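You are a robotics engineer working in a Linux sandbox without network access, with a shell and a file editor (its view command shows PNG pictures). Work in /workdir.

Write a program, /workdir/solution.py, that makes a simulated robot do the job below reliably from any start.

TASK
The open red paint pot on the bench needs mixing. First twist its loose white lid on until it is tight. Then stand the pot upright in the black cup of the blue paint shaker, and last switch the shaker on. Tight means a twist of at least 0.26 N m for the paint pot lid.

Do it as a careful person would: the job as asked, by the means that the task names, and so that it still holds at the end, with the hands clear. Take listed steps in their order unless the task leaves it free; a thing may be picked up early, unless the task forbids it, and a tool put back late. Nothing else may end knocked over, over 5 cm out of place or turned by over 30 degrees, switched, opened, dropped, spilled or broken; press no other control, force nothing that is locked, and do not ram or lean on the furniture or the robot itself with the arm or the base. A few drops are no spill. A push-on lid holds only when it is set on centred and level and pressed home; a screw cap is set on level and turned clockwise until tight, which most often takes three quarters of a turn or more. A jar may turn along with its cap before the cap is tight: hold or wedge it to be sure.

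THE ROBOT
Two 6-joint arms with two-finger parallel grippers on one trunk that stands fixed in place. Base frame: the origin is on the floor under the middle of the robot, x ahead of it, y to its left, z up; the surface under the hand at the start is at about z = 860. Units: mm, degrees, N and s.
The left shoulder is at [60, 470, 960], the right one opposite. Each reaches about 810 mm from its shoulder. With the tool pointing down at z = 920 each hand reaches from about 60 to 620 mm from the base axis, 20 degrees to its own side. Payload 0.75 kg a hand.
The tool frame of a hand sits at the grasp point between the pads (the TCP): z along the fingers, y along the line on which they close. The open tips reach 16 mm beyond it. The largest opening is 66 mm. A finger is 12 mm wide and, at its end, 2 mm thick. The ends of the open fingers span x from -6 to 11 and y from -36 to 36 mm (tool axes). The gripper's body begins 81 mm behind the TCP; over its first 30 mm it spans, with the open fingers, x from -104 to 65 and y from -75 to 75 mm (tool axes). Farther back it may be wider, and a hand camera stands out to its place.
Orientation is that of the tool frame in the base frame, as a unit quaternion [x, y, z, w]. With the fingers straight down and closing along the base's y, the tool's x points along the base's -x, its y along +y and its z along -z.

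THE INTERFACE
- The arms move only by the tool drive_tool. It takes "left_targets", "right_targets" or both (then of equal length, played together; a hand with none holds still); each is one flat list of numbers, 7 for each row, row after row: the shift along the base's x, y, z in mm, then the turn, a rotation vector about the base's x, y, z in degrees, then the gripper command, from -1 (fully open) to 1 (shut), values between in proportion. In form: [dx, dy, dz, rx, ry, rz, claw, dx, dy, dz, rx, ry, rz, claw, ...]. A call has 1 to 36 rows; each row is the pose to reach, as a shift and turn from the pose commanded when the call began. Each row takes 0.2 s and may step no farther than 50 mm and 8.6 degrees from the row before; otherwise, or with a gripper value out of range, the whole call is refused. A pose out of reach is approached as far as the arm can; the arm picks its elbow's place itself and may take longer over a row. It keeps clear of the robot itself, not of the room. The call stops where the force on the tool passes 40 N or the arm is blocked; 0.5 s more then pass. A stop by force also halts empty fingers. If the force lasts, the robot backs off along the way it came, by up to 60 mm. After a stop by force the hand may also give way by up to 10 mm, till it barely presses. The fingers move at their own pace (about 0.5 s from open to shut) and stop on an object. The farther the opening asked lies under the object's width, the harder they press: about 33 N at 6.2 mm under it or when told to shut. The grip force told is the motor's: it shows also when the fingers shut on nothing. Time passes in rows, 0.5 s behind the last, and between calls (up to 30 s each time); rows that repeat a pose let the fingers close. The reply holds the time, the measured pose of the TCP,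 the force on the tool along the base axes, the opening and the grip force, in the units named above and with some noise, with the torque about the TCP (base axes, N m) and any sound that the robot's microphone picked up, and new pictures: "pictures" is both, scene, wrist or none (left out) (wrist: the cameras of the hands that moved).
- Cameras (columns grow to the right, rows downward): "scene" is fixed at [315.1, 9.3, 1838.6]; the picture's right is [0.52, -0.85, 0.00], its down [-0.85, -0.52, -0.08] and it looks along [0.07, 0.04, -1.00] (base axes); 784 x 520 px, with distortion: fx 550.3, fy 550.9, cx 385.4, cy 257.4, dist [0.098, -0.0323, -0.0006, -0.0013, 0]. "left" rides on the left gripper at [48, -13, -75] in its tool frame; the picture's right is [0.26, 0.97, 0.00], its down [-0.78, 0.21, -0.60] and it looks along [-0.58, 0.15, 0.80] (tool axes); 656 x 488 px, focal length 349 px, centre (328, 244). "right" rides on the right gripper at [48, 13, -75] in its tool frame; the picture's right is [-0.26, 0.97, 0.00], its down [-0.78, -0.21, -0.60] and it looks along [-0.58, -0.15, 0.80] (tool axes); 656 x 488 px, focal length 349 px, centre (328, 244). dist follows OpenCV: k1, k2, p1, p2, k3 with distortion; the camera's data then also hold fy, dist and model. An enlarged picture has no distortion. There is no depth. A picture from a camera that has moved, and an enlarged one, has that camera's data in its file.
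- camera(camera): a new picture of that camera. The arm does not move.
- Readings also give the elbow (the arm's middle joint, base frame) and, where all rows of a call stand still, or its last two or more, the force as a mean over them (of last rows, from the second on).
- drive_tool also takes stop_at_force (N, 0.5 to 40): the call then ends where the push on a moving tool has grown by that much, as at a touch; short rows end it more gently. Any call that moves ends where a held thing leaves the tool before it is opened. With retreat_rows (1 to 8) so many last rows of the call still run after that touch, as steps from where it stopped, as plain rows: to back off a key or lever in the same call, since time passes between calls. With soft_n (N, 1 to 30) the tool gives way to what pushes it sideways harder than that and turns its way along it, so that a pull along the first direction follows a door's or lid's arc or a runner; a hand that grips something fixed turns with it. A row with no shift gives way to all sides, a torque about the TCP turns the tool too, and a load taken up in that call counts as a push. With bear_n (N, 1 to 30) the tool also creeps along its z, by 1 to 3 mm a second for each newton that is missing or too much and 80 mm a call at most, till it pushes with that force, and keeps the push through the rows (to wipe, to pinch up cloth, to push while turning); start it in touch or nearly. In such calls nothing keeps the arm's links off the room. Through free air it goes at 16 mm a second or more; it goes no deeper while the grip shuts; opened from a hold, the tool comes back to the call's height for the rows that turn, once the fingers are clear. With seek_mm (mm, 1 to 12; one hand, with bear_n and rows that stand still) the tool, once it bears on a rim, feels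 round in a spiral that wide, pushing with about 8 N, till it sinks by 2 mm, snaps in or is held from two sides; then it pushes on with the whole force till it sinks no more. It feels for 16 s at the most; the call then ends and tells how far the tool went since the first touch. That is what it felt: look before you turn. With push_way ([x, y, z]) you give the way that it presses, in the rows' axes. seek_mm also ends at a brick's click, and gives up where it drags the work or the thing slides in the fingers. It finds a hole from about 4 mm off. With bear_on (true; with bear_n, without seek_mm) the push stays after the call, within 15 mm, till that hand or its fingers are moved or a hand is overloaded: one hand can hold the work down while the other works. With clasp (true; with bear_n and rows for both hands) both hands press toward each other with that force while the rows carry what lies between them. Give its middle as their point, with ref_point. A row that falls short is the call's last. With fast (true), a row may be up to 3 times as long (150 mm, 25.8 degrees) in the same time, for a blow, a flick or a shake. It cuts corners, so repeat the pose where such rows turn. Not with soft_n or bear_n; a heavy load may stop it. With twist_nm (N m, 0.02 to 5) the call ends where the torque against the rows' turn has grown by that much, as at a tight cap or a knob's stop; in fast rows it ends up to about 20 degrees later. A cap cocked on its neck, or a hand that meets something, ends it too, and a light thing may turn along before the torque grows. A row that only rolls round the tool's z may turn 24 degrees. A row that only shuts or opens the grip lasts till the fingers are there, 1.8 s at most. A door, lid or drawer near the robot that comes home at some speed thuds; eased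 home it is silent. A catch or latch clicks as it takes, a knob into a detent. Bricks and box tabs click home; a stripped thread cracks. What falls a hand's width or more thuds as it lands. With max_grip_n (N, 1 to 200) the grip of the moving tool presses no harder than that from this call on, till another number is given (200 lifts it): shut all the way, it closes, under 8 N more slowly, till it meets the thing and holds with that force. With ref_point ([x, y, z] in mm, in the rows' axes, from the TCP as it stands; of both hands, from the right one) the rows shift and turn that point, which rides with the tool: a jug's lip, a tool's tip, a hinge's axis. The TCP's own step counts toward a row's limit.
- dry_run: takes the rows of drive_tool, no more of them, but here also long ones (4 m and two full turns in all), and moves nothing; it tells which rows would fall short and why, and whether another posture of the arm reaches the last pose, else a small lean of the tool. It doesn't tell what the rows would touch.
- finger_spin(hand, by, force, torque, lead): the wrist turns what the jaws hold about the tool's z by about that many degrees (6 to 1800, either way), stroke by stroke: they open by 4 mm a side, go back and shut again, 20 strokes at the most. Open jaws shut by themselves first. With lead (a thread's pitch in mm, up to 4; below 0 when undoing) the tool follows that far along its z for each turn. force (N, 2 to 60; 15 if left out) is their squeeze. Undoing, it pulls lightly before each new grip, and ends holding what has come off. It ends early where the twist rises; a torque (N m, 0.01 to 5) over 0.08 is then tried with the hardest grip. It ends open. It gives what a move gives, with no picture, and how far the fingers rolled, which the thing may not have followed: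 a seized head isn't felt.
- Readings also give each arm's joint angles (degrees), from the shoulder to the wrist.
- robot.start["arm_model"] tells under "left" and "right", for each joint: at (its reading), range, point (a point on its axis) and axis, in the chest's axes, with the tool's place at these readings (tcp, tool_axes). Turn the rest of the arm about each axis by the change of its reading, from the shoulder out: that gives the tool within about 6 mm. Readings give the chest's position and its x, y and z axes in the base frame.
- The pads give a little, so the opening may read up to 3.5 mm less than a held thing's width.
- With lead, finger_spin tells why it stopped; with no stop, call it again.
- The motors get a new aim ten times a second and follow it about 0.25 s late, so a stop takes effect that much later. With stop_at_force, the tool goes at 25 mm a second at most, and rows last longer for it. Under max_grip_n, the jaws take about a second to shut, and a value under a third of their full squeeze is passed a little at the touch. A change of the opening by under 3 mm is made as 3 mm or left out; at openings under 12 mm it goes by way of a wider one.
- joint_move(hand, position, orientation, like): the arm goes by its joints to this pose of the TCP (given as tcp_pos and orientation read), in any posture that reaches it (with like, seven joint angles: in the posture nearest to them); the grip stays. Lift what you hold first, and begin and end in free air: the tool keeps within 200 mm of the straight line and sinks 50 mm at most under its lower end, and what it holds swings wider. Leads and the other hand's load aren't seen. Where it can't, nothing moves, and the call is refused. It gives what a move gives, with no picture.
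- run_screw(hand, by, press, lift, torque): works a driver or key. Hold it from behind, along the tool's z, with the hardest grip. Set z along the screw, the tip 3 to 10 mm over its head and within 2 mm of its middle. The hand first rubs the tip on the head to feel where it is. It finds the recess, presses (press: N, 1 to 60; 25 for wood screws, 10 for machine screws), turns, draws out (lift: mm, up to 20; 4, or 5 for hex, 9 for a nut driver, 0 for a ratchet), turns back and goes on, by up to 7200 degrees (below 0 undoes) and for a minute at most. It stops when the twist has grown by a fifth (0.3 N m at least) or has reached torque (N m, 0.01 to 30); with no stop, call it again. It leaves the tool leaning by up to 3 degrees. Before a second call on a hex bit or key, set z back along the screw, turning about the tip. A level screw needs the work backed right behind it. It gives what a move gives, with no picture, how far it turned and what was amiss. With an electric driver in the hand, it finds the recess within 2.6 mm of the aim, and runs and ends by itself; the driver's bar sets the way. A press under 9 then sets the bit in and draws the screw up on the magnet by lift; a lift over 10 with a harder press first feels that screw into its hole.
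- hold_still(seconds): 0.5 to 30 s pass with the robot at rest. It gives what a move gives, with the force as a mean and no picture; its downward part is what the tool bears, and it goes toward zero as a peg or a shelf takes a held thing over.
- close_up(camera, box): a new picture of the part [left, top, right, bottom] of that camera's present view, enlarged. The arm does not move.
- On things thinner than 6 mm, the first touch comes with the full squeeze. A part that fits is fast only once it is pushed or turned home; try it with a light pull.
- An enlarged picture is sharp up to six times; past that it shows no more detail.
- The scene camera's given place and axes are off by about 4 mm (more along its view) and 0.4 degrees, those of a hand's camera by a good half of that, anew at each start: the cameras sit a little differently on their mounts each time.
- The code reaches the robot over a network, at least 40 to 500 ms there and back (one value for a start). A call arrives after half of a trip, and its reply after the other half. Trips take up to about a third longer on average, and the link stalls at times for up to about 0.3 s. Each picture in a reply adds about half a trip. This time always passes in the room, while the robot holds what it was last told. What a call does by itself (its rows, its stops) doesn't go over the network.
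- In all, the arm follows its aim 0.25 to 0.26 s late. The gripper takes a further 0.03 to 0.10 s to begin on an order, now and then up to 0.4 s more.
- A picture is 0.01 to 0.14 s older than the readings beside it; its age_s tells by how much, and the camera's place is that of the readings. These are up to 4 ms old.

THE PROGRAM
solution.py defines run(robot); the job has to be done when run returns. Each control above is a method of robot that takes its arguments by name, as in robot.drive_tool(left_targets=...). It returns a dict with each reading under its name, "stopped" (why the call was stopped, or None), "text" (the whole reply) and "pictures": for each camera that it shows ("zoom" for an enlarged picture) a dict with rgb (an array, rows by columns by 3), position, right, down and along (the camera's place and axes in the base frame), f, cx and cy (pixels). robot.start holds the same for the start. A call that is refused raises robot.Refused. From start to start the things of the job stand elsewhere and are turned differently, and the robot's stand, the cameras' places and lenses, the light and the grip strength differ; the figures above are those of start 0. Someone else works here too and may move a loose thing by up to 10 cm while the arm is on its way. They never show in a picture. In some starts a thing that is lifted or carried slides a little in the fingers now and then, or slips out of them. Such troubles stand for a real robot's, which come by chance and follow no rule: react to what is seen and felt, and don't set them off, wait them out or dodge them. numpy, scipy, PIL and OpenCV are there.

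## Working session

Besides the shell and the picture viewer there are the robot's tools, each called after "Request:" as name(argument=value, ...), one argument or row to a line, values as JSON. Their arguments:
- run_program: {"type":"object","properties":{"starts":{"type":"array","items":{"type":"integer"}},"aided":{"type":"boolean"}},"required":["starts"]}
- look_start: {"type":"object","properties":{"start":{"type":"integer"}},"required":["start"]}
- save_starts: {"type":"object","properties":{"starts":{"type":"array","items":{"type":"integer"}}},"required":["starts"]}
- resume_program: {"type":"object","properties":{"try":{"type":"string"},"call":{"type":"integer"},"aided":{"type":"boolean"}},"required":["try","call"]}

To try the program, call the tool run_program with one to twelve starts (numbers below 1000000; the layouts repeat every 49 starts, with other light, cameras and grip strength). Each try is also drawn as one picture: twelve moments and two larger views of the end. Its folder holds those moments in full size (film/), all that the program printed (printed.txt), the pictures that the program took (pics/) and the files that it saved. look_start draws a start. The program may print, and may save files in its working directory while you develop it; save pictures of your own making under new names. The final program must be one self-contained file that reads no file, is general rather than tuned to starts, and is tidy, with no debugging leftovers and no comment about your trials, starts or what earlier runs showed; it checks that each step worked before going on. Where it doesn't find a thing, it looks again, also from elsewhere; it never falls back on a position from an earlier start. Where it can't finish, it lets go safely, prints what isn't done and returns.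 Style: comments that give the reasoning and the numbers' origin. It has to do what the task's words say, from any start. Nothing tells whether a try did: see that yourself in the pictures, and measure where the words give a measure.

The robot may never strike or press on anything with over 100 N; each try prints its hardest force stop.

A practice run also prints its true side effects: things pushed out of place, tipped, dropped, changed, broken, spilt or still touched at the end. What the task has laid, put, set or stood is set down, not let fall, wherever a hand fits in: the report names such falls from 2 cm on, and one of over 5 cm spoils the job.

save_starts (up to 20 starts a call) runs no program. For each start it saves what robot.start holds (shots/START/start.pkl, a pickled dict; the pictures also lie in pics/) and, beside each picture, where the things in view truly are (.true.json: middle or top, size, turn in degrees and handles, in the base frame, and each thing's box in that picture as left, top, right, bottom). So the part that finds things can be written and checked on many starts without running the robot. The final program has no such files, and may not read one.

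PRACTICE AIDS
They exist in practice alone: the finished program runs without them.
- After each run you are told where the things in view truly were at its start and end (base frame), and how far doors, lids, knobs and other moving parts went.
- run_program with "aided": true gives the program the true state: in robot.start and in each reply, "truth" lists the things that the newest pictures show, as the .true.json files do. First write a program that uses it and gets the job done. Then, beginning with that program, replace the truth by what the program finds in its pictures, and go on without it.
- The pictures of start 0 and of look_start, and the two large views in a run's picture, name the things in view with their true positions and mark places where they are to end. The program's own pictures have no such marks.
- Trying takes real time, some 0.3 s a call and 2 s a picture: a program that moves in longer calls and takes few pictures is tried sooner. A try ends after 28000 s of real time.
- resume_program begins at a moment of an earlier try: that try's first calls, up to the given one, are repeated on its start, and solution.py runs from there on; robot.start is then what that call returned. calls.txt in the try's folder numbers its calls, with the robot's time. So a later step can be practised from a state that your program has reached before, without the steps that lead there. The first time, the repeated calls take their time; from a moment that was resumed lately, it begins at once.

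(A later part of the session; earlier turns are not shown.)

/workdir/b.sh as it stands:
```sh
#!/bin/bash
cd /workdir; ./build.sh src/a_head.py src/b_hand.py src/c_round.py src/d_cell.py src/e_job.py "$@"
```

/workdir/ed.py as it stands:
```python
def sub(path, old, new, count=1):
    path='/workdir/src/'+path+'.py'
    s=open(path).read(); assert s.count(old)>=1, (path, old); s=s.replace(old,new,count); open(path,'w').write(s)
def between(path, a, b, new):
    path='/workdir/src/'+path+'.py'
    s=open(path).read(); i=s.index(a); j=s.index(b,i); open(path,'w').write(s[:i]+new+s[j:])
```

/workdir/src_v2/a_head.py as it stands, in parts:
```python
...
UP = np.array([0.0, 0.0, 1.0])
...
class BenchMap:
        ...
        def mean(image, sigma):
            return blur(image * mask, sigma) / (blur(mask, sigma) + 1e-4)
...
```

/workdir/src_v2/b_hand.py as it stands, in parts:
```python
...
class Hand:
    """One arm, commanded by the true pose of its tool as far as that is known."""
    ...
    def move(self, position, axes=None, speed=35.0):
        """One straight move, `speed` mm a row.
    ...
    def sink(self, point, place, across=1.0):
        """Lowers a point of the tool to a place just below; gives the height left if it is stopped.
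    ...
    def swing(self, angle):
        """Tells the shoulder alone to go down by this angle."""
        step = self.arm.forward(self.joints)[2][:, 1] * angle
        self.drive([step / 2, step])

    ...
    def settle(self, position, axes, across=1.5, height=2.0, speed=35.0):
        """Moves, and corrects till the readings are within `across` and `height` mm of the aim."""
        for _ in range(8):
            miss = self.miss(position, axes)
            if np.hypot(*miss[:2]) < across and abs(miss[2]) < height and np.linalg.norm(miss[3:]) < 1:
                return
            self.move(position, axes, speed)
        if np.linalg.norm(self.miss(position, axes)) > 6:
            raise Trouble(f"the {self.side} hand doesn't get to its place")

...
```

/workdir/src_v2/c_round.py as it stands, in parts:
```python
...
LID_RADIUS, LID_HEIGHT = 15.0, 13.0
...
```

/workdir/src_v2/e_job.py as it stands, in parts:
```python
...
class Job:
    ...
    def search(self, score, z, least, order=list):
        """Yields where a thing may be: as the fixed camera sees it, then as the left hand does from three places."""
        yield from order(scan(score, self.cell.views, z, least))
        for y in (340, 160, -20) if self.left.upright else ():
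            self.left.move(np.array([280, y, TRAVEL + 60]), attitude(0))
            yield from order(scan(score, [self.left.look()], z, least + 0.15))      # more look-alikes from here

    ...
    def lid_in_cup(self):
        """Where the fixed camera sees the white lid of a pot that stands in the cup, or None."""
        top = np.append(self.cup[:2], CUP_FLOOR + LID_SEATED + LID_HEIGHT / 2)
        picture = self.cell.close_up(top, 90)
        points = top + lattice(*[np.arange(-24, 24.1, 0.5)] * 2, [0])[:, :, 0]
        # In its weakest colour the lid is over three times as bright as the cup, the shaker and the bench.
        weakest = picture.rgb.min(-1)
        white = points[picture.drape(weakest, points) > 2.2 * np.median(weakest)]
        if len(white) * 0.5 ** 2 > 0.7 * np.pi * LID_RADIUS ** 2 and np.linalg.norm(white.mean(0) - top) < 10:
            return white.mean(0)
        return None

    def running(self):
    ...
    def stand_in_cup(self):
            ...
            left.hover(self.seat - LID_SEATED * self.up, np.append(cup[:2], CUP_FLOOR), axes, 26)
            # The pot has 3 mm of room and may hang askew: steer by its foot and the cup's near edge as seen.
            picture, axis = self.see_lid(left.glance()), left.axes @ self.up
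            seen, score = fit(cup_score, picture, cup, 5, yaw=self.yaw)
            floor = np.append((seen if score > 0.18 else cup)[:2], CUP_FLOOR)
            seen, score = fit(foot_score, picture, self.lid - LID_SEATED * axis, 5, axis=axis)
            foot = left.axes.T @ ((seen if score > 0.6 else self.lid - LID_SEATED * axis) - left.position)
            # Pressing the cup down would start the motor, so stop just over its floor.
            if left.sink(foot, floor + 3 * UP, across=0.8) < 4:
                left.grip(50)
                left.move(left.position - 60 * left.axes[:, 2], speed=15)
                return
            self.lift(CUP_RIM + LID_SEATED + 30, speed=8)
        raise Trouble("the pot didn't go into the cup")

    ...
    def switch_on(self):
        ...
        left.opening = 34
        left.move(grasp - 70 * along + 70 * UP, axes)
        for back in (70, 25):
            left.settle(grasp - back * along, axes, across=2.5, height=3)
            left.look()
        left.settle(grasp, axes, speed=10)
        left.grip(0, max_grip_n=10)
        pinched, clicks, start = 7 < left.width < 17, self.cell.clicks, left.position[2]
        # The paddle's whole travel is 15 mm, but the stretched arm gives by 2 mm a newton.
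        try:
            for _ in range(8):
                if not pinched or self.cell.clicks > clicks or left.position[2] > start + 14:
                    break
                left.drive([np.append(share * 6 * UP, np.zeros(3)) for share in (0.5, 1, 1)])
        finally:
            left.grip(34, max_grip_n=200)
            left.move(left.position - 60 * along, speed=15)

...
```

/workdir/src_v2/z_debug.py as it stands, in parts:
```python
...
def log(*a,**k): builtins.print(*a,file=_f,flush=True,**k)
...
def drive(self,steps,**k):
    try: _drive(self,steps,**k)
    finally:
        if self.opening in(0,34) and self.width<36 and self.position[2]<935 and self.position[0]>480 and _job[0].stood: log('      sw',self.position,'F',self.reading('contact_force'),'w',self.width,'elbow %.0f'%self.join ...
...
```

```bash
cd /workdir && python3 - <<'E'
from ed import *
sub('e_job','for y in (340, 160, -20) if','for y in (340, 170, 10) if')
sub('e_job','np.arange(-24, 24.1, 0.5)','np.arange(-28, 28.1, 0.5)')
sub('e_job','''        if len(white) * 0.5 ** 2 > 0.7 * np.pi * LID_RADIUS ** 2 and np.linalg.norm(white.mean(0) - top) < 10:
            return white.mean(0)
        return None
''','''        if len(white) * 0.5 ** 2 < 0.7 * np.pi * LID_RADIUS ** 2:
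            return None
        # The label and the pot's play put the patch up to 8 mm aside, and a running shaker as much again.
        return white.mean(0) if np.linalg.norm(white.mean(0) - top) < (18 if self.stood else 10) else None
''')
sub('e_job','''        # The paddle's whole travel is 15 mm, but the stretched arm gives by 2 mm a newton.
''','''        # The paddle's whole travel is 15 mm, but the stretched arm gives by 2 mm a newton. The shoulder
        # lifts alone: the nearly straight elbow's friction would read as 30 N and might stop the move.
''')
sub('e_job','''                left.drive([np.append(share * 6 * UP, np.zeros(3)) for share in (0.5, 1, 1)])
''','''                left.swing(-0.5)
''')
sub('e_job','for _ in range(8):\n                if not pinched','for _ in range(9):\n                if not pinched')
sub('e_job','if left.sink(foot, floor + 3 * UP, across=0.8) < 4:','if left.sink(foot, floor + 4.5 * UP, across=0.8) < 3.5:')
sub('b_hand','self.drive([step / 2, step])','self.drive([step / 2, step])')
E
cat >> src/z_debug.py <<'E'
_grip2=Hand.grip
def grip(self,o,**k):
    if o==50 and 'truth' in self.cell.last:
        r=self.cell.robot.camera(camera='left'); log('    release',[(t['centre'],t['tilt']) for t in r['truth'] if t['name']=='paint pot' and t['centre'][2]>930])
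    _grip2(self,o,**k)
Hand.grip=grip
E
./b.sh src/z_debug.py; grep -l "slipped" runs/*/trace.txt; grep -h '!! Trouble' runs/03[2-9]*/trace.txt | cut -c1-70 | sort | uniq -c
```

```text
      1 !! Trouble: stopped in row 3 (left hand): the force on the tool passed
      2 !! Trouble: stopped in row 3 (left hand): the held thing left the tool
      1 !! Trouble: stopped in row 4 (right hand): the held thing left the too
      1 !! Trouble: the left hand doesn't get to its place.
      1 !! Trouble: the lid didn't go on the pot.
     13 !! Trouble: the lid has been moved.
     89 !! Trouble: the lid isn't to be seen where it was expected.
      2 !! Trouble: the lid isn't to be seen.
      1 !! Trouble: the pot didn't go into the cup.
     15 !! Trouble: the pot isn't under the lid.
      4 !! Trouble: the right hand didn't get the pot.
```

Request:
run_program(
  starts=[100,101,102,103,104,106,107,108,109,110,111,112],
)

```text
start 100: the program ran to its end; ended at 379 s after 288 calls; force stops 0; side effects: none; picture: runs/040_start100/film.png
truly, at the start (base frame, mm): paint pot middle [326.0, 24.0, 882.0], turned 47.0 degrees; paint shaker cup seat top [608.0, 30.0, 930.0], turned -90.0 degrees; paint shaker mode switch middle [530.0, 2.0, 887.0], turned to -0.0 degrees (shut 0.0, open 40.0); paint pot lid middle [365.0, -61.0, 903.0], turned -60.0 degrees; unpainted cat figure middle [350.0, -120.0, 892.0], turned -80.0 degrees; paint pot middle [365.0, -61.0, 882.0], turned -60.0 degrees; paint pot lid middle [430.0, 29.0, 903.0], turned -85.0 degrees; paint pot middle [430.0, 29.0, 882.0], turned -85.0 degrees; unpainted owl figure middle [380.0, 300.0, 894.0], turned -90.0 degrees; paint pot lid middle [450.0, 200.0, 866.0], turned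 180.0 degrees; ultrasonic cleaner start key middle [546.0, 195.0, 902.0], slid to -0.0 (shut 0.0, open 3.0); paint shaker cup middle [608.0, 30.0, 933.0], slid to -0.0 (shut 0.0, open 4.0); paint shaker middle [600.0, 30.0, 890.0], turned -90.0 degrees; plinth middle [370.0, 450.0, 871.0], turned -90.0 degrees; bench drill power switch middle [535.0, 520.0, 1094.0], turned to -0.0 degrees (shut 0.0, open 40.0); cleaner tank middle [665.0, 250.0, 955.0], turned -180.0 degrees
truly, at the end (base frame, mm): paint pot middle [607.0, 28.0, 952.0], turned -117.0 degrees; paint shaker cup seat top [608.0, 30.0, 930.0], turned -89.0 degrees; paint shaker mode switch middle [531.0, -1.0, 899.0], turned to 39.9 degrees (shut 0.0, open 40.0); unpainted cat figure middle [350.0, -120.0, 892.0], turned -80.0 degrees; paint pot lid middle [365.0, -61.0, 903.0], turned -60.0 degrees; paint pot middle [365.0, -61.0, 882.0], turned -60.0 degrees; bench drill feed lever middle [551.0, 464.0, 1182.0], turned to -0.0 degrees (shut 0.0, open 60.0); bench drill power switch middle [535.0, 520.0, 1094.0], turned to -0.0 degrees (shut 0.0, open 40.0); plinth middle [370.0, 450.0, 871.0], turned -90.0 degrees; plinth middle [370.0, 530.0, 871.0], turned -90.0 degrees; paint pot lid middle [430.0, 29.0, 903.0], turned -85.0 degrees; unpainted owl figure middle [380.0, 300.0, 894.0], turned -90.0 degrees; paint pot middle [430.0, 29.0, 882.0], turned -85.0 degrees; bench drill quill middle [580.0, 520.0, 1027.0], slid to 0.0 (shut 0.0, open 56.0); spray booth turntable middle [560.0, -311.0, 880.0], turned to 0.0 degrees (shut 0.0, open 360.0); bench drill chuck middle [580.0, 520.0, 992.0], turned to -0.0 degrees (shut 0.0, open 360.0)
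truly, parts that move: paint shaker mode switch turns from 0 (shut) to 40 (open) degrees: -0 at the start, -0 to 39.9 on the way, 39.9 at the end; ultrasonic cleaner start key slides from 0 (shut) to 3 (open) mm: -0 at the start, -0 to -0 on the way, -0 at the end; paint shaker cup slides from 0 (shut) to 4 (open) mm: -0 at the start, -0 to -0 on the way, 0 at the end; bench drill power switch turns from 0 (shut) to 40 (open) degrees: -0 at the start, -0 to -0 on the way, -0 at the end; spray booth fan switch turns from 0 (shut) to 40 (open) degrees: -0 at the start, -0 to -0 on the way, -0 at the end; bench drill quill slides from 0 (shut) to 56 (open) mm: 0 at the start, 0 to 0 on the way, 0 at the end; spray booth turntable turns from 0 (shut) to 360 (open) degrees: 0 at the start, 0 to 0 on the way, 0 at the end; paint shaker shaft slides from -3 (shut) to 3 (open) mm: 0 at the start, -2.9 to 3 on the way, -0.2 at the end
Done: the lid is tight, the pot stands in the cup and the shaker runs.

start 101: the program ran to its end; ended at 415 s after 240 calls; force stops 0; side effects: none; picture: runs/040_start101/film.png
truly, at the start (base frame, mm): paint pot middle [412.0, 218.0, 882.0], turned -71.0 degrees; paint shaker cup seat top [658.0, 80.0, 930.0], turned -90.0 degrees; paint shaker mode switch middle [580.0, 52.0, 887.0], turned to -0.0 degrees (shut 0.0, open 40.0); unpainted owl figure middle [430.0, 350.0, 894.0], turned -90.0 degrees; paint pot lid middle [480.0, 197.0, 903.0], turned -85.0 degrees; paint pot lid middle [415.0, 107.0, 903.0], turned -60.0 degrees; paint pot middle [480.0, 197.0, 882.0], turned -85.0 degrees; paint pot middle [415.0, 107.0, 882.0], turned -60.0 degrees; paint pot lid middle [500.0, 250.0, 866.0], turned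 180.0 degrees; sponge middle [400.0, -530.0, 876.0]; spray booth fan switch middle [485.0, -445.0, 896.0], turned to -0.0 degrees (shut 0.0, open 40.0); ultrasonic cleaner start key middle [596.0, 245.0, 902.0], slid to -0.0 (shut 0.0, open 3.0); plinth middle [420.0, 500.0, 871.0], turned -90.0 degrees; unpainted cat figure middle [400.0, -70.0, 892.0], turned -80.0 degrees; plinth middle [420.0, 580.0, 871.0], turned -90.0 degrees; diorama base middle [450.0, -720.0, 866.0], turned -90.0 degrees
truly, at the end (base frame, mm): paint pot middle [655.0, 74.0, 952.0], turned 118.0 degrees; paint shaker cup seat top [658.0, 77.0, 930.0], turned -90.0 degrees; paint shaker mode switch middle [579.0, 52.0, 899.0], turned to 39.9 degrees (shut 0.0, open 40.0); unpainted cat figure middle [400.0, -70.0, 892.0], turned -80.0 degrees; bench drill feed lever middle [601.0, 514.0, 1182.0], turned to -0.0 degrees (shut 0.0, open 60.0); bench drill power switch middle [585.0, 570.0, 1094.0], turned to -0.0 degrees (shut 0.0, open 40.0); plinth middle [420.0, 500.0, 871.0], turned -90.0 degrees; unpainted owl figure middle [430.0, 350.0, 894.0], turned -90.0 degrees; plinth middle [420.0, 580.0, 871.0], turned -90.0 degrees; spray booth fan switch middle [485.0, -445.0, 896.0], turned to -0.0 degrees (shut 0.0, open 40.0); paint pot lid middle [415.0, 107.0, 903.0], turned -60.0 degrees; spray booth turntable middle [610.0, -261.0, 880.0], turned to 0.0 degrees (shut 0.0, open 360.0); paint pot middle [415.0, 107.0, 882.0], turned -60.0 degrees; bench drill quill middle [630.0, 570.0, 1027.0], slid to 0.0 (shut 0.0, open 56.0); sponge middle [400.0, -530.0, 876.0]; bench drill chuck middle [630.0, 570.0, 992.0], turned to -0.0 degrees (shut 0.0, open 360.0)
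truly, parts that move: paint shaker mode switch turns from 0 (shut) to 40 (open) degrees: -0 at the start, -0 to 40 on the way, 39.9 at the end; spray booth fan switch turns from 0 (shut) to 40 (open) degrees: -0 at the start, -0 to -0 on the way, -0 at the end; ultrasonic cleaner start key slides from 0 (shut) to 3 (open) mm: -0 at the start, -0 to -0 on the way, -0 at the end; paint shaker cup slides from 0 (shut) to 4 (open) mm: -0 at the start, -0 to -0 on the way, 0 at the end; spray booth turntable turns from 0 (shut) to 360 (open) degrees: 0 at the start, 0 to 0 on the way, 0 at the end; bench drill quill slides from 0 (shut) to 56 (open) mm: 0 at the start, 0 to 0 on the way, 0 at the end; bench drill chuck turns from 0 (shut) to 360 (open) degrees: -0 at the start, -0 to -0 on the way, -0 at the end; bench drill bit slides from 0 (shut) to 14 (open) mm: -0 at the start, -0 to -0 on the way, -0 at the end
Done: the lid is tight, the pot stands in the cup and the shaker runs.

start 102: the program ran to its end; ended at 375 s after 245 calls; force stops 0; side effects: none; picture: runs/040_start102/film.png
truly, at the start (base frame, mm): paint pot middle [303.0, 39.0, 882.0], turned -25.0 degrees; paint shaker cup seat top [608.0, -20.0, 930.0], turned -90.0 degrees; paint shaker mode switch middle [530.0, -48.0, 887.0], turned to -0.0 degrees (shut 0.0, open 40.0); paint pot lid middle [331.0, -60.0, 903.0], turned -60.0 degrees; paint pot middle [331.0, -60.0, 882.0], turned -60.0 degrees; unpainted cat figure middle [350.0, -170.0, 892.0], turned -80.0 degrees; paint pot lid middle [396.0, 30.0, 903.0], turned -85.0 degrees; unpainted owl figure middle [380.0, 250.0, 894.0], turned -90.0 degrees; paint pot middle [396.0, 30.0, 882.0], turned -85.0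 degrees; paint pot lid middle [450.0, 150.0, 866.0], turned 180.0 degrees; ultrasonic cleaner start key middle [546.0, 145.0, 902.0], slid to -0.0 (shut 0.0, open 3.0); paint shaker cup middle [608.0, -20.0, 933.0], slid to -0.0 (shut 0.0, open 4.0); plinth middle [370.0, 400.0, 871.0], turned -90.0 degrees; paint shaker middle [600.0, -20.0, 890.0], turned -90.0 degrees; bench drill feed lever middle [551.0, 414.0, 1182.0], turned to -0.0 degrees (shut 0.0, open 60.0); cleaner tank middle [665.0, 200.0, 955.0], turned 180.0 degrees
truly, at the end (base frame, mm): paint pot middle [609.0, -20.0, 952.0], turned 171.0 degrees; paint shaker cup seat top [609.0, -23.0, 930.0], turned -88.0 degrees; paint shaker mode switch middle [531.0, -52.0, 899.0], turned to 39.9 degrees (shut 0.0, open 40.0); unpainted cat figure middle [350.0, -170.0, 892.0], turned -80.0 degrees; paint pot lid middle [331.0, -60.0, 903.0], turned -60.0 degrees; paint pot middle [331.0, -60.0, 882.0], turned -60.0 degrees; bench drill power switch middle [535.0, 470.0, 1094.0], turned to -0.0 degrees (shut 0.0, open 40.0); bench drill feed lever middle [551.0, 414.0, 1182.0], turned to -0.0 degrees (shut 0.0, open 60.0); paint pot lid middle [396.0, 30.0, 903.0], turned -85.0 degrees; plinth middle [370.0, 480.0, 871.0], turned -90.0 degrees; plinth middle [370.0, 400.0, 871.0], turned -90.0 degrees; paint pot middle [396.0, 30.0, 882.0], turned -85.0 degrees; filament spool middle [380.0, 635.0, 883.0], turned -40.0 degrees; bench drill quill middle [580.0, 470.0, 1027.0], slid to 0.0 (shut 0.0, open 56.0); unpainted owl figure middle [380.0, 250.0, 894.0], turned -90.0 degrees; bench drill chuck middle [580.0, 470.0, 992.0], turned to -0.0 degrees (shut 0.0, open 360.0)
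truly, parts that move: paint shaker mode switch turns from 0 (shut) to 40 (open) degrees: -0 at the start, -0 to 40 on the way, 39.9 at the end; ultrasonic cleaner start key slides from 0 (shut) to 3 (open) mm: -0 at the start, -0 to -0 on the way, -0 at the end; paint shaker cup slides from 0 (shut) to 4 (open) mm: -0 at the start, -0 to 0.1 on the way, 0.1 at the end; bench drill feed lever turns from 0 (shut) to 60 (open) degrees: -0 at the start, -0 to -0 on the way, -0 at the end; spray booth fan switch turns from 0 (shut) to 40 (open) degrees: -0 at the start, -0 to -0 on the way, -0 at the end; bench drill power switch turns from 0 (shut) to 40 (open) degrees: -0 at the start, -0 to -0 on the way, -0 at the end; bench drill quill slides from 0 (shut) to 56 (open) mm: 0 at the start, 0 to 0 on the way, 0 at the end; bench drill chuck turns from 0 (shut) to 360 (open) degrees: -0 at the start, -0 to -0 on the way, -0 at the end
Done: the lid is tight, the pot stands in the cup and the shaker runs.

start 103: the program ran to its end; ended at 386 s after 242 calls; force stops 0; side effects: none; picture: runs/040_start103/film.png
truly, at the start (base frame, mm): paint pot middle [374.0, 105.0, 882.0], turned -168.0 degrees; paint shaker cup seat top [608.0, 30.0, 930.0], turned -90.0 degrees; paint shaker mode switch middle [530.0, 2.0, 887.0], turned to -0.0 degrees (shut 0.0, open 40.0); paint pot lid middle [365.0, 37.0, 903.0], turned -60.0 degrees; unpainted cat figure middle [350.0, -120.0, 892.0], turned -80.0 degrees; paint pot middle [365.0, 37.0, 882.0], turned -60.0 degrees; paint pot lid middle [430.0, 127.0, 903.0], turned -85.0 degrees; unpainted owl figure middle [380.0, 300.0, 894.0], turned -90.0 degrees; paint pot middle [430.0, 127.0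, 882.0], turned -85.0 degrees; paint pot lid middle [450.0, 200.0, 866.0], turned 180.0 degrees; ultrasonic cleaner start key middle [546.0, 195.0, 902.0], slid to -0.0 (shut 0.0, open 3.0); paint shaker cup middle [608.0, 30.0, 933.0], slid to -0.0 (shut 0.0, open 4.0); bench drill feed lever middle [552.0, 464.0, 1182.0], turned to -0.0 degrees (shut 0.0, open 60.0); paint shaker middle [600.0, 30.0, 890.0], turned -90.0 degrees; plinth middle [370.0, 450.0, 871.0], turned -90.0 degrees; bench drill power switch middle [535.0, 520.0, 1094.0], turned to -0.0 degrees (shut 0.0, open 40.0)
truly, at the end (base frame, mm): paint pot middle [608.0, 28.0, 952.0], turned 20.0 degrees; paint shaker cup seat top [608.0, 27.0, 930.0], turned -90.0 degrees; paint shaker mode switch middle [530.0, 1.0, 899.0], turned to 39.9 degrees (shut 0.0, open 40.0); unpainted cat figure middle [350.0, -120.0, 892.0], turned -80.0 degrees; bench drill power switch middle [535.0, 520.0, 1094.0], turned to -0.0 degrees (shut 0.0, open 40.0); bench drill feed lever middle [552.0, 464.0, 1182.0], turned to -0.0 degrees (shut 0.0, open 60.0); paint pot lid middle [365.0, 37.0, 903.0], turned -60.0 degrees; plinth middle [370.0, 450.0, 871.0], turned -90.0 degrees; paint pot middle [365.0, 37.0, 882.0], turned -60.0 degrees; plinth middle [370.0, 530.0, 871.0], turned -90.0 degrees; unpainted owl figure middle [380.0, 300.0, 894.0], turned -90.0 degrees; bench drill quill middle [580.0, 520.0, 1027.0], slid to 0.0 (shut 0.0, open 56.0); bench drill chuck middle [580.0, 520.0, 992.0], turned to -0.0 degrees (shut 0.0, open 360.0); filament spool middle [380.0, 685.0, 883.0], turned -40.0 degrees; spray booth fan switch middle [434.0, -495.0, 896.0], turned to -0.0 degrees (shut 0.0, open 40.0);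 paint pot lid middle [430.0, 127.0, 903.0], turned -85.0 degrees
truly, parts that move: paint shaker mode switch turns from 0 (shut) to 40 (open) degrees: -0 at the start, -0 to 40 on the way, 39.9 at the end; ultrasonic cleaner start key slides from 0 (shut) to 3 (open) mm: -0 at the start, -0 to -0 on the way, -0 at the end; paint shaker cup slides from 0 (shut) to 4 (open) mm: -0 at the start, -0 to -0 on the way, 0 at the end; bench drill feed lever turns from 0 (shut) to 60 (open) degrees: -0 at the start, -0 to -0 on the way, -0 at the end; bench drill power switch turns from 0 (shut) to 40 (open) degrees: -0 at the start, -0 to -0 on the way, -0 at the end; spray booth fan switch turns from 0 (shut) to 40 (open) degrees: -0 at the start, -0 to -0 on the way, -0 at the end; bench drill quill slides from 0 (shut) to 56 (open) mm: 0 at the start, 0 to 0 on the way, 0 at the end; bench drill chuck turns from 0 (shut) to 360 (open) degrees: -0 at the start, -0 to -0 on the way, -0 at the end
Done: the lid is tight, the pot stands in the cup and the shaker runs.

start 104: the program ran to its end; ended at 449 s after 247 calls; force stops 0; side effects: none; picture: runs/040_start104/film.png
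truly, at the start (base frame, mm): paint pot middle [327.0, 215.0, 882.0], turned -146.0 degrees; paint shaker cup seat top [608.0, -20.0, 930.0], turned -90.0 degrees; paint shaker mode switch middle [530.0, -48.0, 887.0], turned to -0.0 degrees (shut 0.0, open 40.0); paint pot lid middle [365.0, 13.0, 903.0], turned -60.0 degrees; unpainted owl figure middle [380.0, 250.0, 894.0], turned -90.0 degrees; paint pot middle [365.0, 13.0, 882.0], turned -60.0 degrees; unpainted cat figure middle [350.0, -170.0, 892.0], turned -80.0 degrees; paint pot lid middle [430.0, 103.0, 903.0], turned -85.0 degrees; paint pot middle [430.0, 103.0, 882.0], turned -85.0 degrees; paint pot lid middle [450.0, 150.0, 866.0], turned 180.0 degrees; plinth middle [370.0, 400.0, 871.0], turned -90.0 degrees; ultrasonic cleaner start key middle [546.0, 145.0, 902.0], slid to -0.0 (shut 0.0, open 3.0); bench drill feed lever middle [551.0, 414.0, 1182.0], turned to -0.0 degrees (shut 0.0, open 60.0); paint shaker cup middle [608.0, -20.0, 933.0], slid to -0.0 (shut 0.0, open 4.0); plinth middle [370.0, 480.0, 871.0], turned -90.0 degrees; paint shaker middle [600.0, -20.0, 890.0], turned -90.0 degrees
truly, at the end (base frame, mm): paint pot middle [609.0, -22.0, 952.0], turned 26.0 degrees; paint shaker cup seat top [609.0, -24.0, 930.0], turned -89.0 degrees; paint shaker mode switch middle [531.0, -51.0, 899.0], turned to 39.9 degrees (shut 0.0, open 40.0); unpainted cat figure middle [350.0, -170.0, 892.0], turned -80.0 degrees; bench drill power switch middle [535.0, 470.0, 1094.0], turned to -0.0 degrees (shut 0.0, open 40.0); bench drill feed lever middle [551.0, 414.0, 1182.0], turned to -0.0 degrees (shut 0.0, open 60.0); paint pot lid middle [365.0, 13.0, 903.0], turned -60.0 degrees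; paint pot middle [365.0, 13.0, 882.0], turned -60.0 degrees; plinth middle [370.0, 480.0, 871.0], turned -90.0 degrees; plinth middle [370.0, 400.0, 871.0], turned -90.0 degrees; filament spool middle [380.0, 635.0, 883.0], turned -40.0 degrees; bench drill quill middle [580.0, 470.0, 1027.0], slid to 0.0 (shut 0.0, open 56.0); unpainted owl figure middle [380.0, 250.0, 894.0], turned -90.0 degrees; bench drill chuck middle [580.0, 470.0, 992.0], turned to -0.0 degrees (shut 0.0, open 360.0); paint pot lid middle [430.0, 103.0, 903.0], turned -85.0 degrees; paint pot lid middle [609.0, -23.0, 973.0], turned 12.0 degrees
truly, parts that move: paint shaker mode switch turns from 0 (shut) to 40 (open) degrees: -0 at the start, -0 to 40 on the way, 39.9 at the end; ultrasonic cleaner start key slides from 0 (shut) to 3 (open) mm: -0 at the start, -0 to -0 on the way, -0 at the end; bench drill feed lever turns from 0 (shut) to 60 (open) degrees: -0 at the start, -0 to -0 on the way, -0 at the end; paint shaker cup slides from 0 (shut) to 4 (open) mm: -0 at the start, -0 to -0 on the way, 0 at the end; bench drill quill slides from 0 (shut) to 56 (open) mm: 0 at the start, 0 to 0 on the way, 0 at the end; bench drill chuck turns from 0 (shut) to 360 (open) degrees: -0 at the start, -0 to -0 on the way, -0 at the end; bench drill bit slides from 0 (shut) to 14 (open) mm: -0 at the start, -0 to -0 on the way, -0 at the end; spray booth turntable turns from 0 (shut) to 360 (open) degrees: 0 at the start, 0 to 0 on the way, 0 at the end
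Done: the lid is tight, the pot stands in the cup and the shaker runs.

start 106: the program ran to its end; ended at 568 s after 364 calls; force stops 0; side effects: none; picture: runs/040_start106/film.png
truly, at the start (base frame, mm): paint pot middle [324.0, 164.0, 882.0], turned 24.0 degrees; paint shaker cup seat top [608.0, 30.0, 930.0], turned -90.0 degrees; paint shaker mode switch middle [530.0, 2.0, 887.0], turned to -0.0 degrees (shut 0.0, open 40.0); unpainted cat figure middle [350.0, -120.0, 892.0], turned -80.0 degrees; unpainted owl figure middle [380.0, 300.0, 894.0], turned -90.0 degrees; paint pot lid middle [365.0, 52.0, 903.0], turned -60.0 degrees; paint pot lid middle [430.0, 142.0, 903.0], turned -85.0 degrees; paint pot middle [365.0, 52.0, 882.0], turned -60.0 degrees; paint pot middle [430.0, 142.0, 882.0], turned -85.0 degrees; paint pot lid middle [450.0, 200.0, 866.0], turned 180.0 degrees; ultrasonic cleaner start key middle [546.0, 195.0, 902.0], slid to -0.0 (shut 0.0, open 3.0); plinth middle [370.0, 450.0, 871.0], turned -90.0 degrees; bench drill feed lever middle [551.0, 464.0, 1182.0], turned to -0.0 degrees (shut 0.0, open 60.0); paint shaker cup middle [608.0, 30.0, 933.0], slid to -0.0 (shut 0.0, open 4.0); bench drill power switch middle [535.0, 520.0, 1094.0], turned to -0.0 degrees (shut 0.0, open 40.0); paint shaker middle [600.0, 30.0, 890.0], turned -90.0 degrees
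truly, at the end (base frame, mm): paint pot middle [607.0, 29.0, 952.0], turned -147.0 degrees; paint shaker cup seat top [608.0, 27.0, 930.0], turned -90.0 degrees; paint shaker mode switch middle [530.0, 1.0, 899.0], turned to 39.9 degrees (shut 0.0, open 40.0); unpainted cat figure middle [350.0, -120.0, 892.0], turned -80.0 degrees; bench drill feed lever middle [551.0, 464.0, 1182.0], turned to -0.0 degrees (shut 0.0, open 60.0); bench drill power switch middle [535.0, 520.0, 1094.0], turned to -0.0 degrees (shut 0.0, open 40.0); plinth middle [370.0, 450.0, 871.0], turned -90.0 degrees; paint pot lid middle [365.0, 52.0, 903.0], turned -60.0 degrees; plinth middle [370.0, 530.0, 871.0], turned -90.0 degrees; paint pot middle [365.0, 52.0, 882.0], turned -60.0 degrees; unpainted owl figure middle [380.0, 300.0, 894.0], turned -90.0 degrees; bench drill quill middle [580.0, 520.0, 1027.0], slid to 0.0 (shut 0.0, open 56.0); bench drill chuck middle [580.0, 520.0, 992.0], turned to -0.0 degrees (shut 0.0, open 360.0); filament spool middle [380.0, 685.0, 883.0], turned -40.0 degrees; paint pot lid middle [607.0, 28.0, 973.0], turned 95.0 degrees; bench drill middle [620.0, 520.0, 1010.0], turned -90.0 degrees
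truly, parts that move: paint shaker mode switch turns from 0 (shut) to 40 (open) degrees: -0 at the start, -0 to 40 on the way, 39.9 at the end; ultrasonic cleaner start key slides from 0 (shut) to 3 (open) mm: -0 at the start, -0 to -0 on the way, -0 at the end; bench drill feed lever turns from 0 (shut) to 60 (open) degrees: -0 at the start, -0 to -0 on the way, -0 at the end; paint shaker cup slides from 0 (shut) to 4 (open) mm: -0 at the start, -0 to 0.1 on the way, -0 at the end; bench drill power switch turns from 0 (shut) to 40 (open) degrees: -0 at the start, -0 to -0 on the way, -0 at the end; spray booth fan switch turns from 0 (shut) to 40 (open) degrees: -0 at the start, -0 to -0 on the way, -0 at the end; spray booth turntable turns from 0 (shut) to 360 (open) degrees: 0 at the start, 0 to 0 on the way, 0 at the end; paint shaker shaft slides from -3 (shut) to 3 (open) mm: 0 at the start, -3 to 2.8 on the way, 0.8 at the end
Trouble: the lid didn't go on the pot.
Done: the lid is tight, the pot stands in the cup and the shaker runs.

start 107: the program ran to its end; ended at 355 s after 243 calls; force stops 0; side effects: none; picture: runs/040_start107/film.png
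truly, at the start (base frame, mm): paint pot middle [300.0, 243.0, 882.0], turned -34.0 degrees; paint shaker cup seat top [608.0, -20.0, 930.0], turned -90.0 degrees; paint shaker mode switch middle [530.0, -48.0, 887.0], turned to -0.0 degrees (shut 0.0, open 40.0); paint pot lid middle [332.0, -60.0, 903.0], turned -60.0 degrees; unpainted owl figure middle [380.0, 250.0, 894.0], turned -90.0 degrees; paint pot middle [332.0, -60.0, 882.0], turned -60.0 degrees; paint pot lid middle [397.0, 30.0, 903.0], turned -85.0 degrees; unpainted cat figure middle [350.0, -170.0, 892.0], turned -80.0 degrees; paint pot middle [397.0, 30.0, 882.0], turned -85.0 degrees; plinth middle [370.0, 400.0, 871.0], turned -90.0 degrees; paint pot lid middle [450.0, 150.0, 866.0], turned 180.0 degrees; ultrasonic cleaner start key middle [546.0, 145.0, 902.0], slid to -0.0 (shut 0.0, open 3.0); plinth middle [370.0, 480.0, 871.0], turned -90.0 degrees; bench drill quill middle [580.0, 470.0, 1027.0], slid to 0.0 (shut 0.0, open 56.0); bench drill chuck middle [580.0, 470.0, 992.0], turned to -0.0 degrees (shut 0.0, open 360.0); paint shaker cup middle [608.0, -20.0, 933.0], slid to -0.0 (shut 0.0, open 4.0)
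truly, at the end (base frame, mm): paint pot middle [608.0, -16.0, 952.0], turned 146.0 degrees; paint shaker cup seat top [608.0, -18.0, 930.0], turned -89.0 degrees; paint shaker mode switch middle [530.0, -50.0, 899.0], turned to 39.9 degrees (shut 0.0, open 40.0); unpainted cat figure middle [350.0, -170.0, 892.0], turned -80.0 degrees; paint pot lid middle [332.0, -60.0, 903.0], turned -60.0 degrees; paint pot middle [332.0, -60.0, 882.0], turned -60.0 degrees; bench drill power switch middle [535.0, 470.0, 1094.0], turned to -0.0 degrees (shut 0.0, open 40.0); bench drill feed lever middle [551.0, 414.0, 1182.0], turned to -0.0 degrees (shut 0.0, open 60.0); paint pot lid middle [397.0, 30.0, 903.0], turned -85.0 degrees; plinth middle [370.0, 480.0, 871.0], turned -90.0 degrees; plinth middle [370.0, 400.0, 871.0], turned -90.0 degrees; paint pot middle [397.0, 30.0, 882.0], turned -85.0 degrees; bench drill quill middle [580.0, 470.0, 1027.0], slid to 0.0 (shut 0.0, open 56.0); filament spool middle [380.0, 635.0, 883.0], turned -40.0 degrees; bench drill chuck middle [580.0, 470.0, 992.0], turned to -0.0 degrees (shut 0.0, open 360.0); unpainted owl figure middle [380.0, 250.0, 894.0], turned -90.0 degrees
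truly, parts that move: paint shaker mode switch turns from 0 (shut) to 40 (open) degrees: -0 at the start, -0 to 40 on the way, 39.9 at the end; ultrasonic cleaner start key slides from 0 (shut) to 3 (open) mm: -0 at the start, -0 to -0 on the way, -0 at the end; bench drill quill slides from 0 (shut) to 56 (open) mm: 0 at the start, 0 to 0 on the way, 0 at the end; bench drill chuck turns from 0 (shut) to 360 (open) degrees: -0 at the start, -0 to -0 on the way, -0 at the end; paint shaker cup slides from 0 (shut) to 4 (open) mm: -0 at the start, -0 to 0.2 on the way, -0 at the end; spray booth turntable turns from 0 (shut) to 360 (open) degrees: 0 at the start, 0 to 0 on the way, 0 at the end; bench drill bit slides from 0 (shut) to 14 (open) mm: -0 at the start, -0 to -0 on the way, -0 at the end; paint shaker shaft slides from -3 (shut) to 3 (open) mm: 0 at the start, -2.9 to 3 on the way, -2.9 at the end
Done: the lid is tight, the pot stands in the cup and the shaker runs.

start 108: the program ran to its end; ended at 448 s after 246 calls; force stops 0; side effects: none; picture: runs/040_start108/film.png
truly, at the start (base frame, mm): paint pot middle [428.0, 97.0, 882.0], turned 63.0 degrees; paint shaker cup seat top [608.0, 30.0, 930.0], turned -90.0 degrees; paint shaker mode switch middle [530.0, 2.0, 887.0], turned to -0.0 degrees (shut 0.0, open 40.0); unpainted cat figure middle [350.0, -120.0, 892.0], turned -80.0 degrees; paint pot lid middle [430.0, -89.0, 903.0], turned -85.0 degrees; paint pot lid middle [365.0, -179.0, 903.0], turned -60.0 degrees; unpainted owl figure middle [380.0, 300.0, 894.0], turned -90.0 degrees; paint pot middle [430.0, -89.0, 882.0], turned -85.0 degrees; paint pot middle [365.0, -179.0, 882.0], turned -60.0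 degrees; paint pot lid middle [450.0, 200.0, 866.0], turned 180.0 degrees; ultrasonic cleaner start key middle [546.0, 195.0, 902.0], slid to -0.0 (shut 0.0, open 3.0); bench drill feed lever middle [552.0, 464.0, 1182.0], turned to -0.0 degrees (shut 0.0, open 60.0); plinth middle [370.0, 450.0, 871.0], turned -90.0 degrees; paint shaker cup middle [608.0, 30.0, 933.0], slid to -0.0 (shut 0.0, open 4.0); paint shaker middle [600.0, 30.0, 890.0], turned -90.0 degrees; bench drill power switch middle [535.0, 520.0, 1094.0], turned to -0.0 degrees (shut 0.0, open 40.0)
truly, at the end (base frame, mm): paint pot middle [607.0, 31.0, 952.0], turned -118.0 degrees; paint shaker cup seat top [608.0, 33.0, 930.0], turned -90.0 degrees; paint shaker mode switch middle [530.0, 1.0, 899.0], turned to 39.9 degrees (shut 0.0, open 40.0); paint pot lid middle [365.0, -179.0, 903.0], turned -60.0 degrees; unpainted cat figure middle [350.0, -120.0, 892.0], turned -80.0 degrees; paint pot middle [365.0, -179.0, 882.0], turned -60.0 degrees; paint pot lid middle [430.0, -89.0, 903.0], turned -85.0 degrees; paint pot middle [430.0, -89.0, 882.0], turned -85.0 degrees; bench drill feed lever middle [552.0, 464.0, 1182.0], turned to -0.0 degrees (shut 0.0, open 60.0); bench drill power switch middle [535.0, 520.0, 1094.0], turned to -0.0 degrees (shut 0.0, open 40.0); plinth middle [370.0, 450.0, 871.0], turned -90.0 degrees; plinth middle [370.0, 530.0, 871.0], turned -90.0 degrees; unpainted owl figure middle [380.0, 300.0, 894.0], turned -90.0 degrees; bench drill quill middle [580.0, 520.0, 1027.0], slid to 0.0 (shut 0.0, open 56.0); bench drill chuck middle [580.0, 520.0, 992.0], turned to -0.0 degrees (shut 0.0, open 360.0); filament spool middle [380.0, 685.0, 883.0], turned -40.0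 degrees
truly, parts that move: paint shaker mode switch turns from 0 (shut) to 40 (open) degrees: -0 at the start, -0 to 40 on the way, 39.9 at the end; ultrasonic cleaner start key slides from 0 (shut) to 3 (open) mm: -0 at the start, -0 to -0 on the way, -0 at the end; bench drill feed lever turns from 0 (shut) to 60 (open) degrees: -0 at the start, -0 to -0 on the way, -0 at the end; paint shaker cup slides from 0 (shut) to 4 (open) mm: -0 at the start, -0 to 0.1 on the way, 0 at the end; bench drill power switch turns from 0 (shut) to 40 (open) degrees: -0 at the start, -0 to -0 on the way, -0 at the end; bench drill quill slides from 0 (shut) to 56 (open) mm: 0 at the start, 0 to 0 on the way, 0 at the end; bench drill chuck turns from 0 (shut) to 360 (open) degrees: -0 at the start, -0 to -0 on the way, -0 at the end; spray booth turntable turns from 0 (shut) to 360 (open) degrees: 0 at the start, 0 to 0 on the way, 0 at the end
Done: the lid is tight, the pot stands in the cup and the shaker runs.

start 109: the program ran to its end; ended at 383 s after 267 calls; force stops 0; side effects: none; picture: runs/040_start109/film.png
truly, at the start (base frame, mm): paint pot middle [420.0, 183.0, 882.0], turned -170.0 degrees; paint shaker cup seat top [658.0, 80.0, 930.0], turned -90.0 degrees; paint shaker mode switch middle [580.0, 52.0, 887.0], turned to -0.0 degrees (shut 0.0, open 40.0); unpainted owl figure middle [430.0, 350.0, 894.0], turned -90.0 degrees; paint pot lid middle [480.0, 98.0, 903.0], turned -85.0 degrees; paint pot lid middle [500.0, 250.0, 866.0], turned 180.0 degrees; sponge middle [400.0, -530.0, 876.0]; paint pot middle [480.0, 98.0, 882.0], turned -85.0 degrees; spray booth fan switch middle [485.0, -445.0, 896.0], turned to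 -0.0 degrees (shut 0.0, open 40.0); paint pot lid middle [415.0, 8.0, 903.0], turned -60.0 degrees; ultrasonic cleaner start key middle [596.0, 245.0, 902.0], slid to -0.0 (shut 0.0, open 3.0); paint pot middle [415.0, 8.0, 882.0], turned -60.0 degrees; plinth middle [420.0, 500.0, 871.0], turned -90.0 degrees; unpainted cat figure middle [400.0, -70.0, 892.0], turned -80.0 degrees; paint shaker cup middle [658.0, 80.0, 933.0], slid to -0.0 (shut 0.0, open 4.0); diorama base middle [450.0, -720.0, 866.0], turned -90.0 degrees
truly, at the end (base frame, mm): paint pot middle [658.0, 76.0, 952.0], turned -5.0 degrees; paint shaker cup seat top [659.0, 76.0, 930.0], turned -89.0 degrees; paint shaker mode switch middle [581.0, 49.0, 899.0], turned to 39.9 degrees (shut 0.0, open 40.0); unpainted cat figure middle [400.0, -70.0, 892.0], turned -80.0 degrees; paint pot lid middle [415.0, 8.0, 903.0], turned -60.0 degrees; paint pot middle [415.0, 8.0, 882.0], turned -60.0 degrees; unpainted owl figure middle [430.0, 350.0, 894.0], turned -90.0 degrees; plinth middle [420.0, 500.0, 871.0], turned -90.0 degrees; bench drill power switch middle [585.0, 570.0, 1094.0], turned to -0.0 degrees (shut 0.0, open 40.0); plinth middle [420.0, 580.0, 871.0], turned -90.0 degrees; spray booth fan switch middle [485.0, -445.0, 896.0], turned to -0.0 degrees (shut 0.0, open 40.0); spray booth turntable middle [610.0, -261.0, 880.0], turned to 0.0 degrees (shut 0.0, open 360.0); paint pot lid middle [480.0, 98.0, 903.0], turned -85.0 degrees; bench drill quill middle [630.0, 570.0, 1027.0], slid to 0.0 (shut 0.0, open 56.0); sponge middle [400.0, -530.0, 876.0]; paint pot middle [480.0, 98.0, 882.0], turned -85.0 degrees
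truly, parts that move: paint shaker mode switch turns from 0 (shut) to 40 (open) degrees: -0 at the start, -0 to 40 on the way, 39.9 at the end; spray booth fan switch turns from 0 (shut) to 40 (open) degrees: -0 at the start, -0 to -0 on the way, -0 at the end; ultrasonic cleaner start key slides from 0 (shut) to 3 (open) mm: -0 at the start, -0 to -0 on the way, -0 at the end; paint shaker cup slides from 0 (shut) to 4 (open) mm: -0 at the start, -0 to 0.1 on the way, 0 at the end; spray booth turntable turns from 0 (shut) to 360 (open) degrees: 0 at the start, 0 to 0 on the way, 0 at the end; figure bench second top drawer slides from 0 (shut) to 400 (open) mm: 0 at the start, 0 to 0 on the way, 0 at the end; bench drill quill slides from 0 (shut) to 56 (open) mm: 0 at the start, 0 to 0 on the way, 0 at the end; bench drill chuck turns from 0 (shut) to 360 (open) degrees: -0 at the start, -0 to -0 on the way, -0 at the end
Trouble: stopped in row 2 (left hand): the held thing left the tool; the commanded pose is now the measured one.
Done: the lid is tight, the pot stands in the cup and the shaker runs.

start 110: the program ran to its end; ended at 401 s after 286 calls; force stops 0; side effects: none; picture: runs/040_start110/film.png
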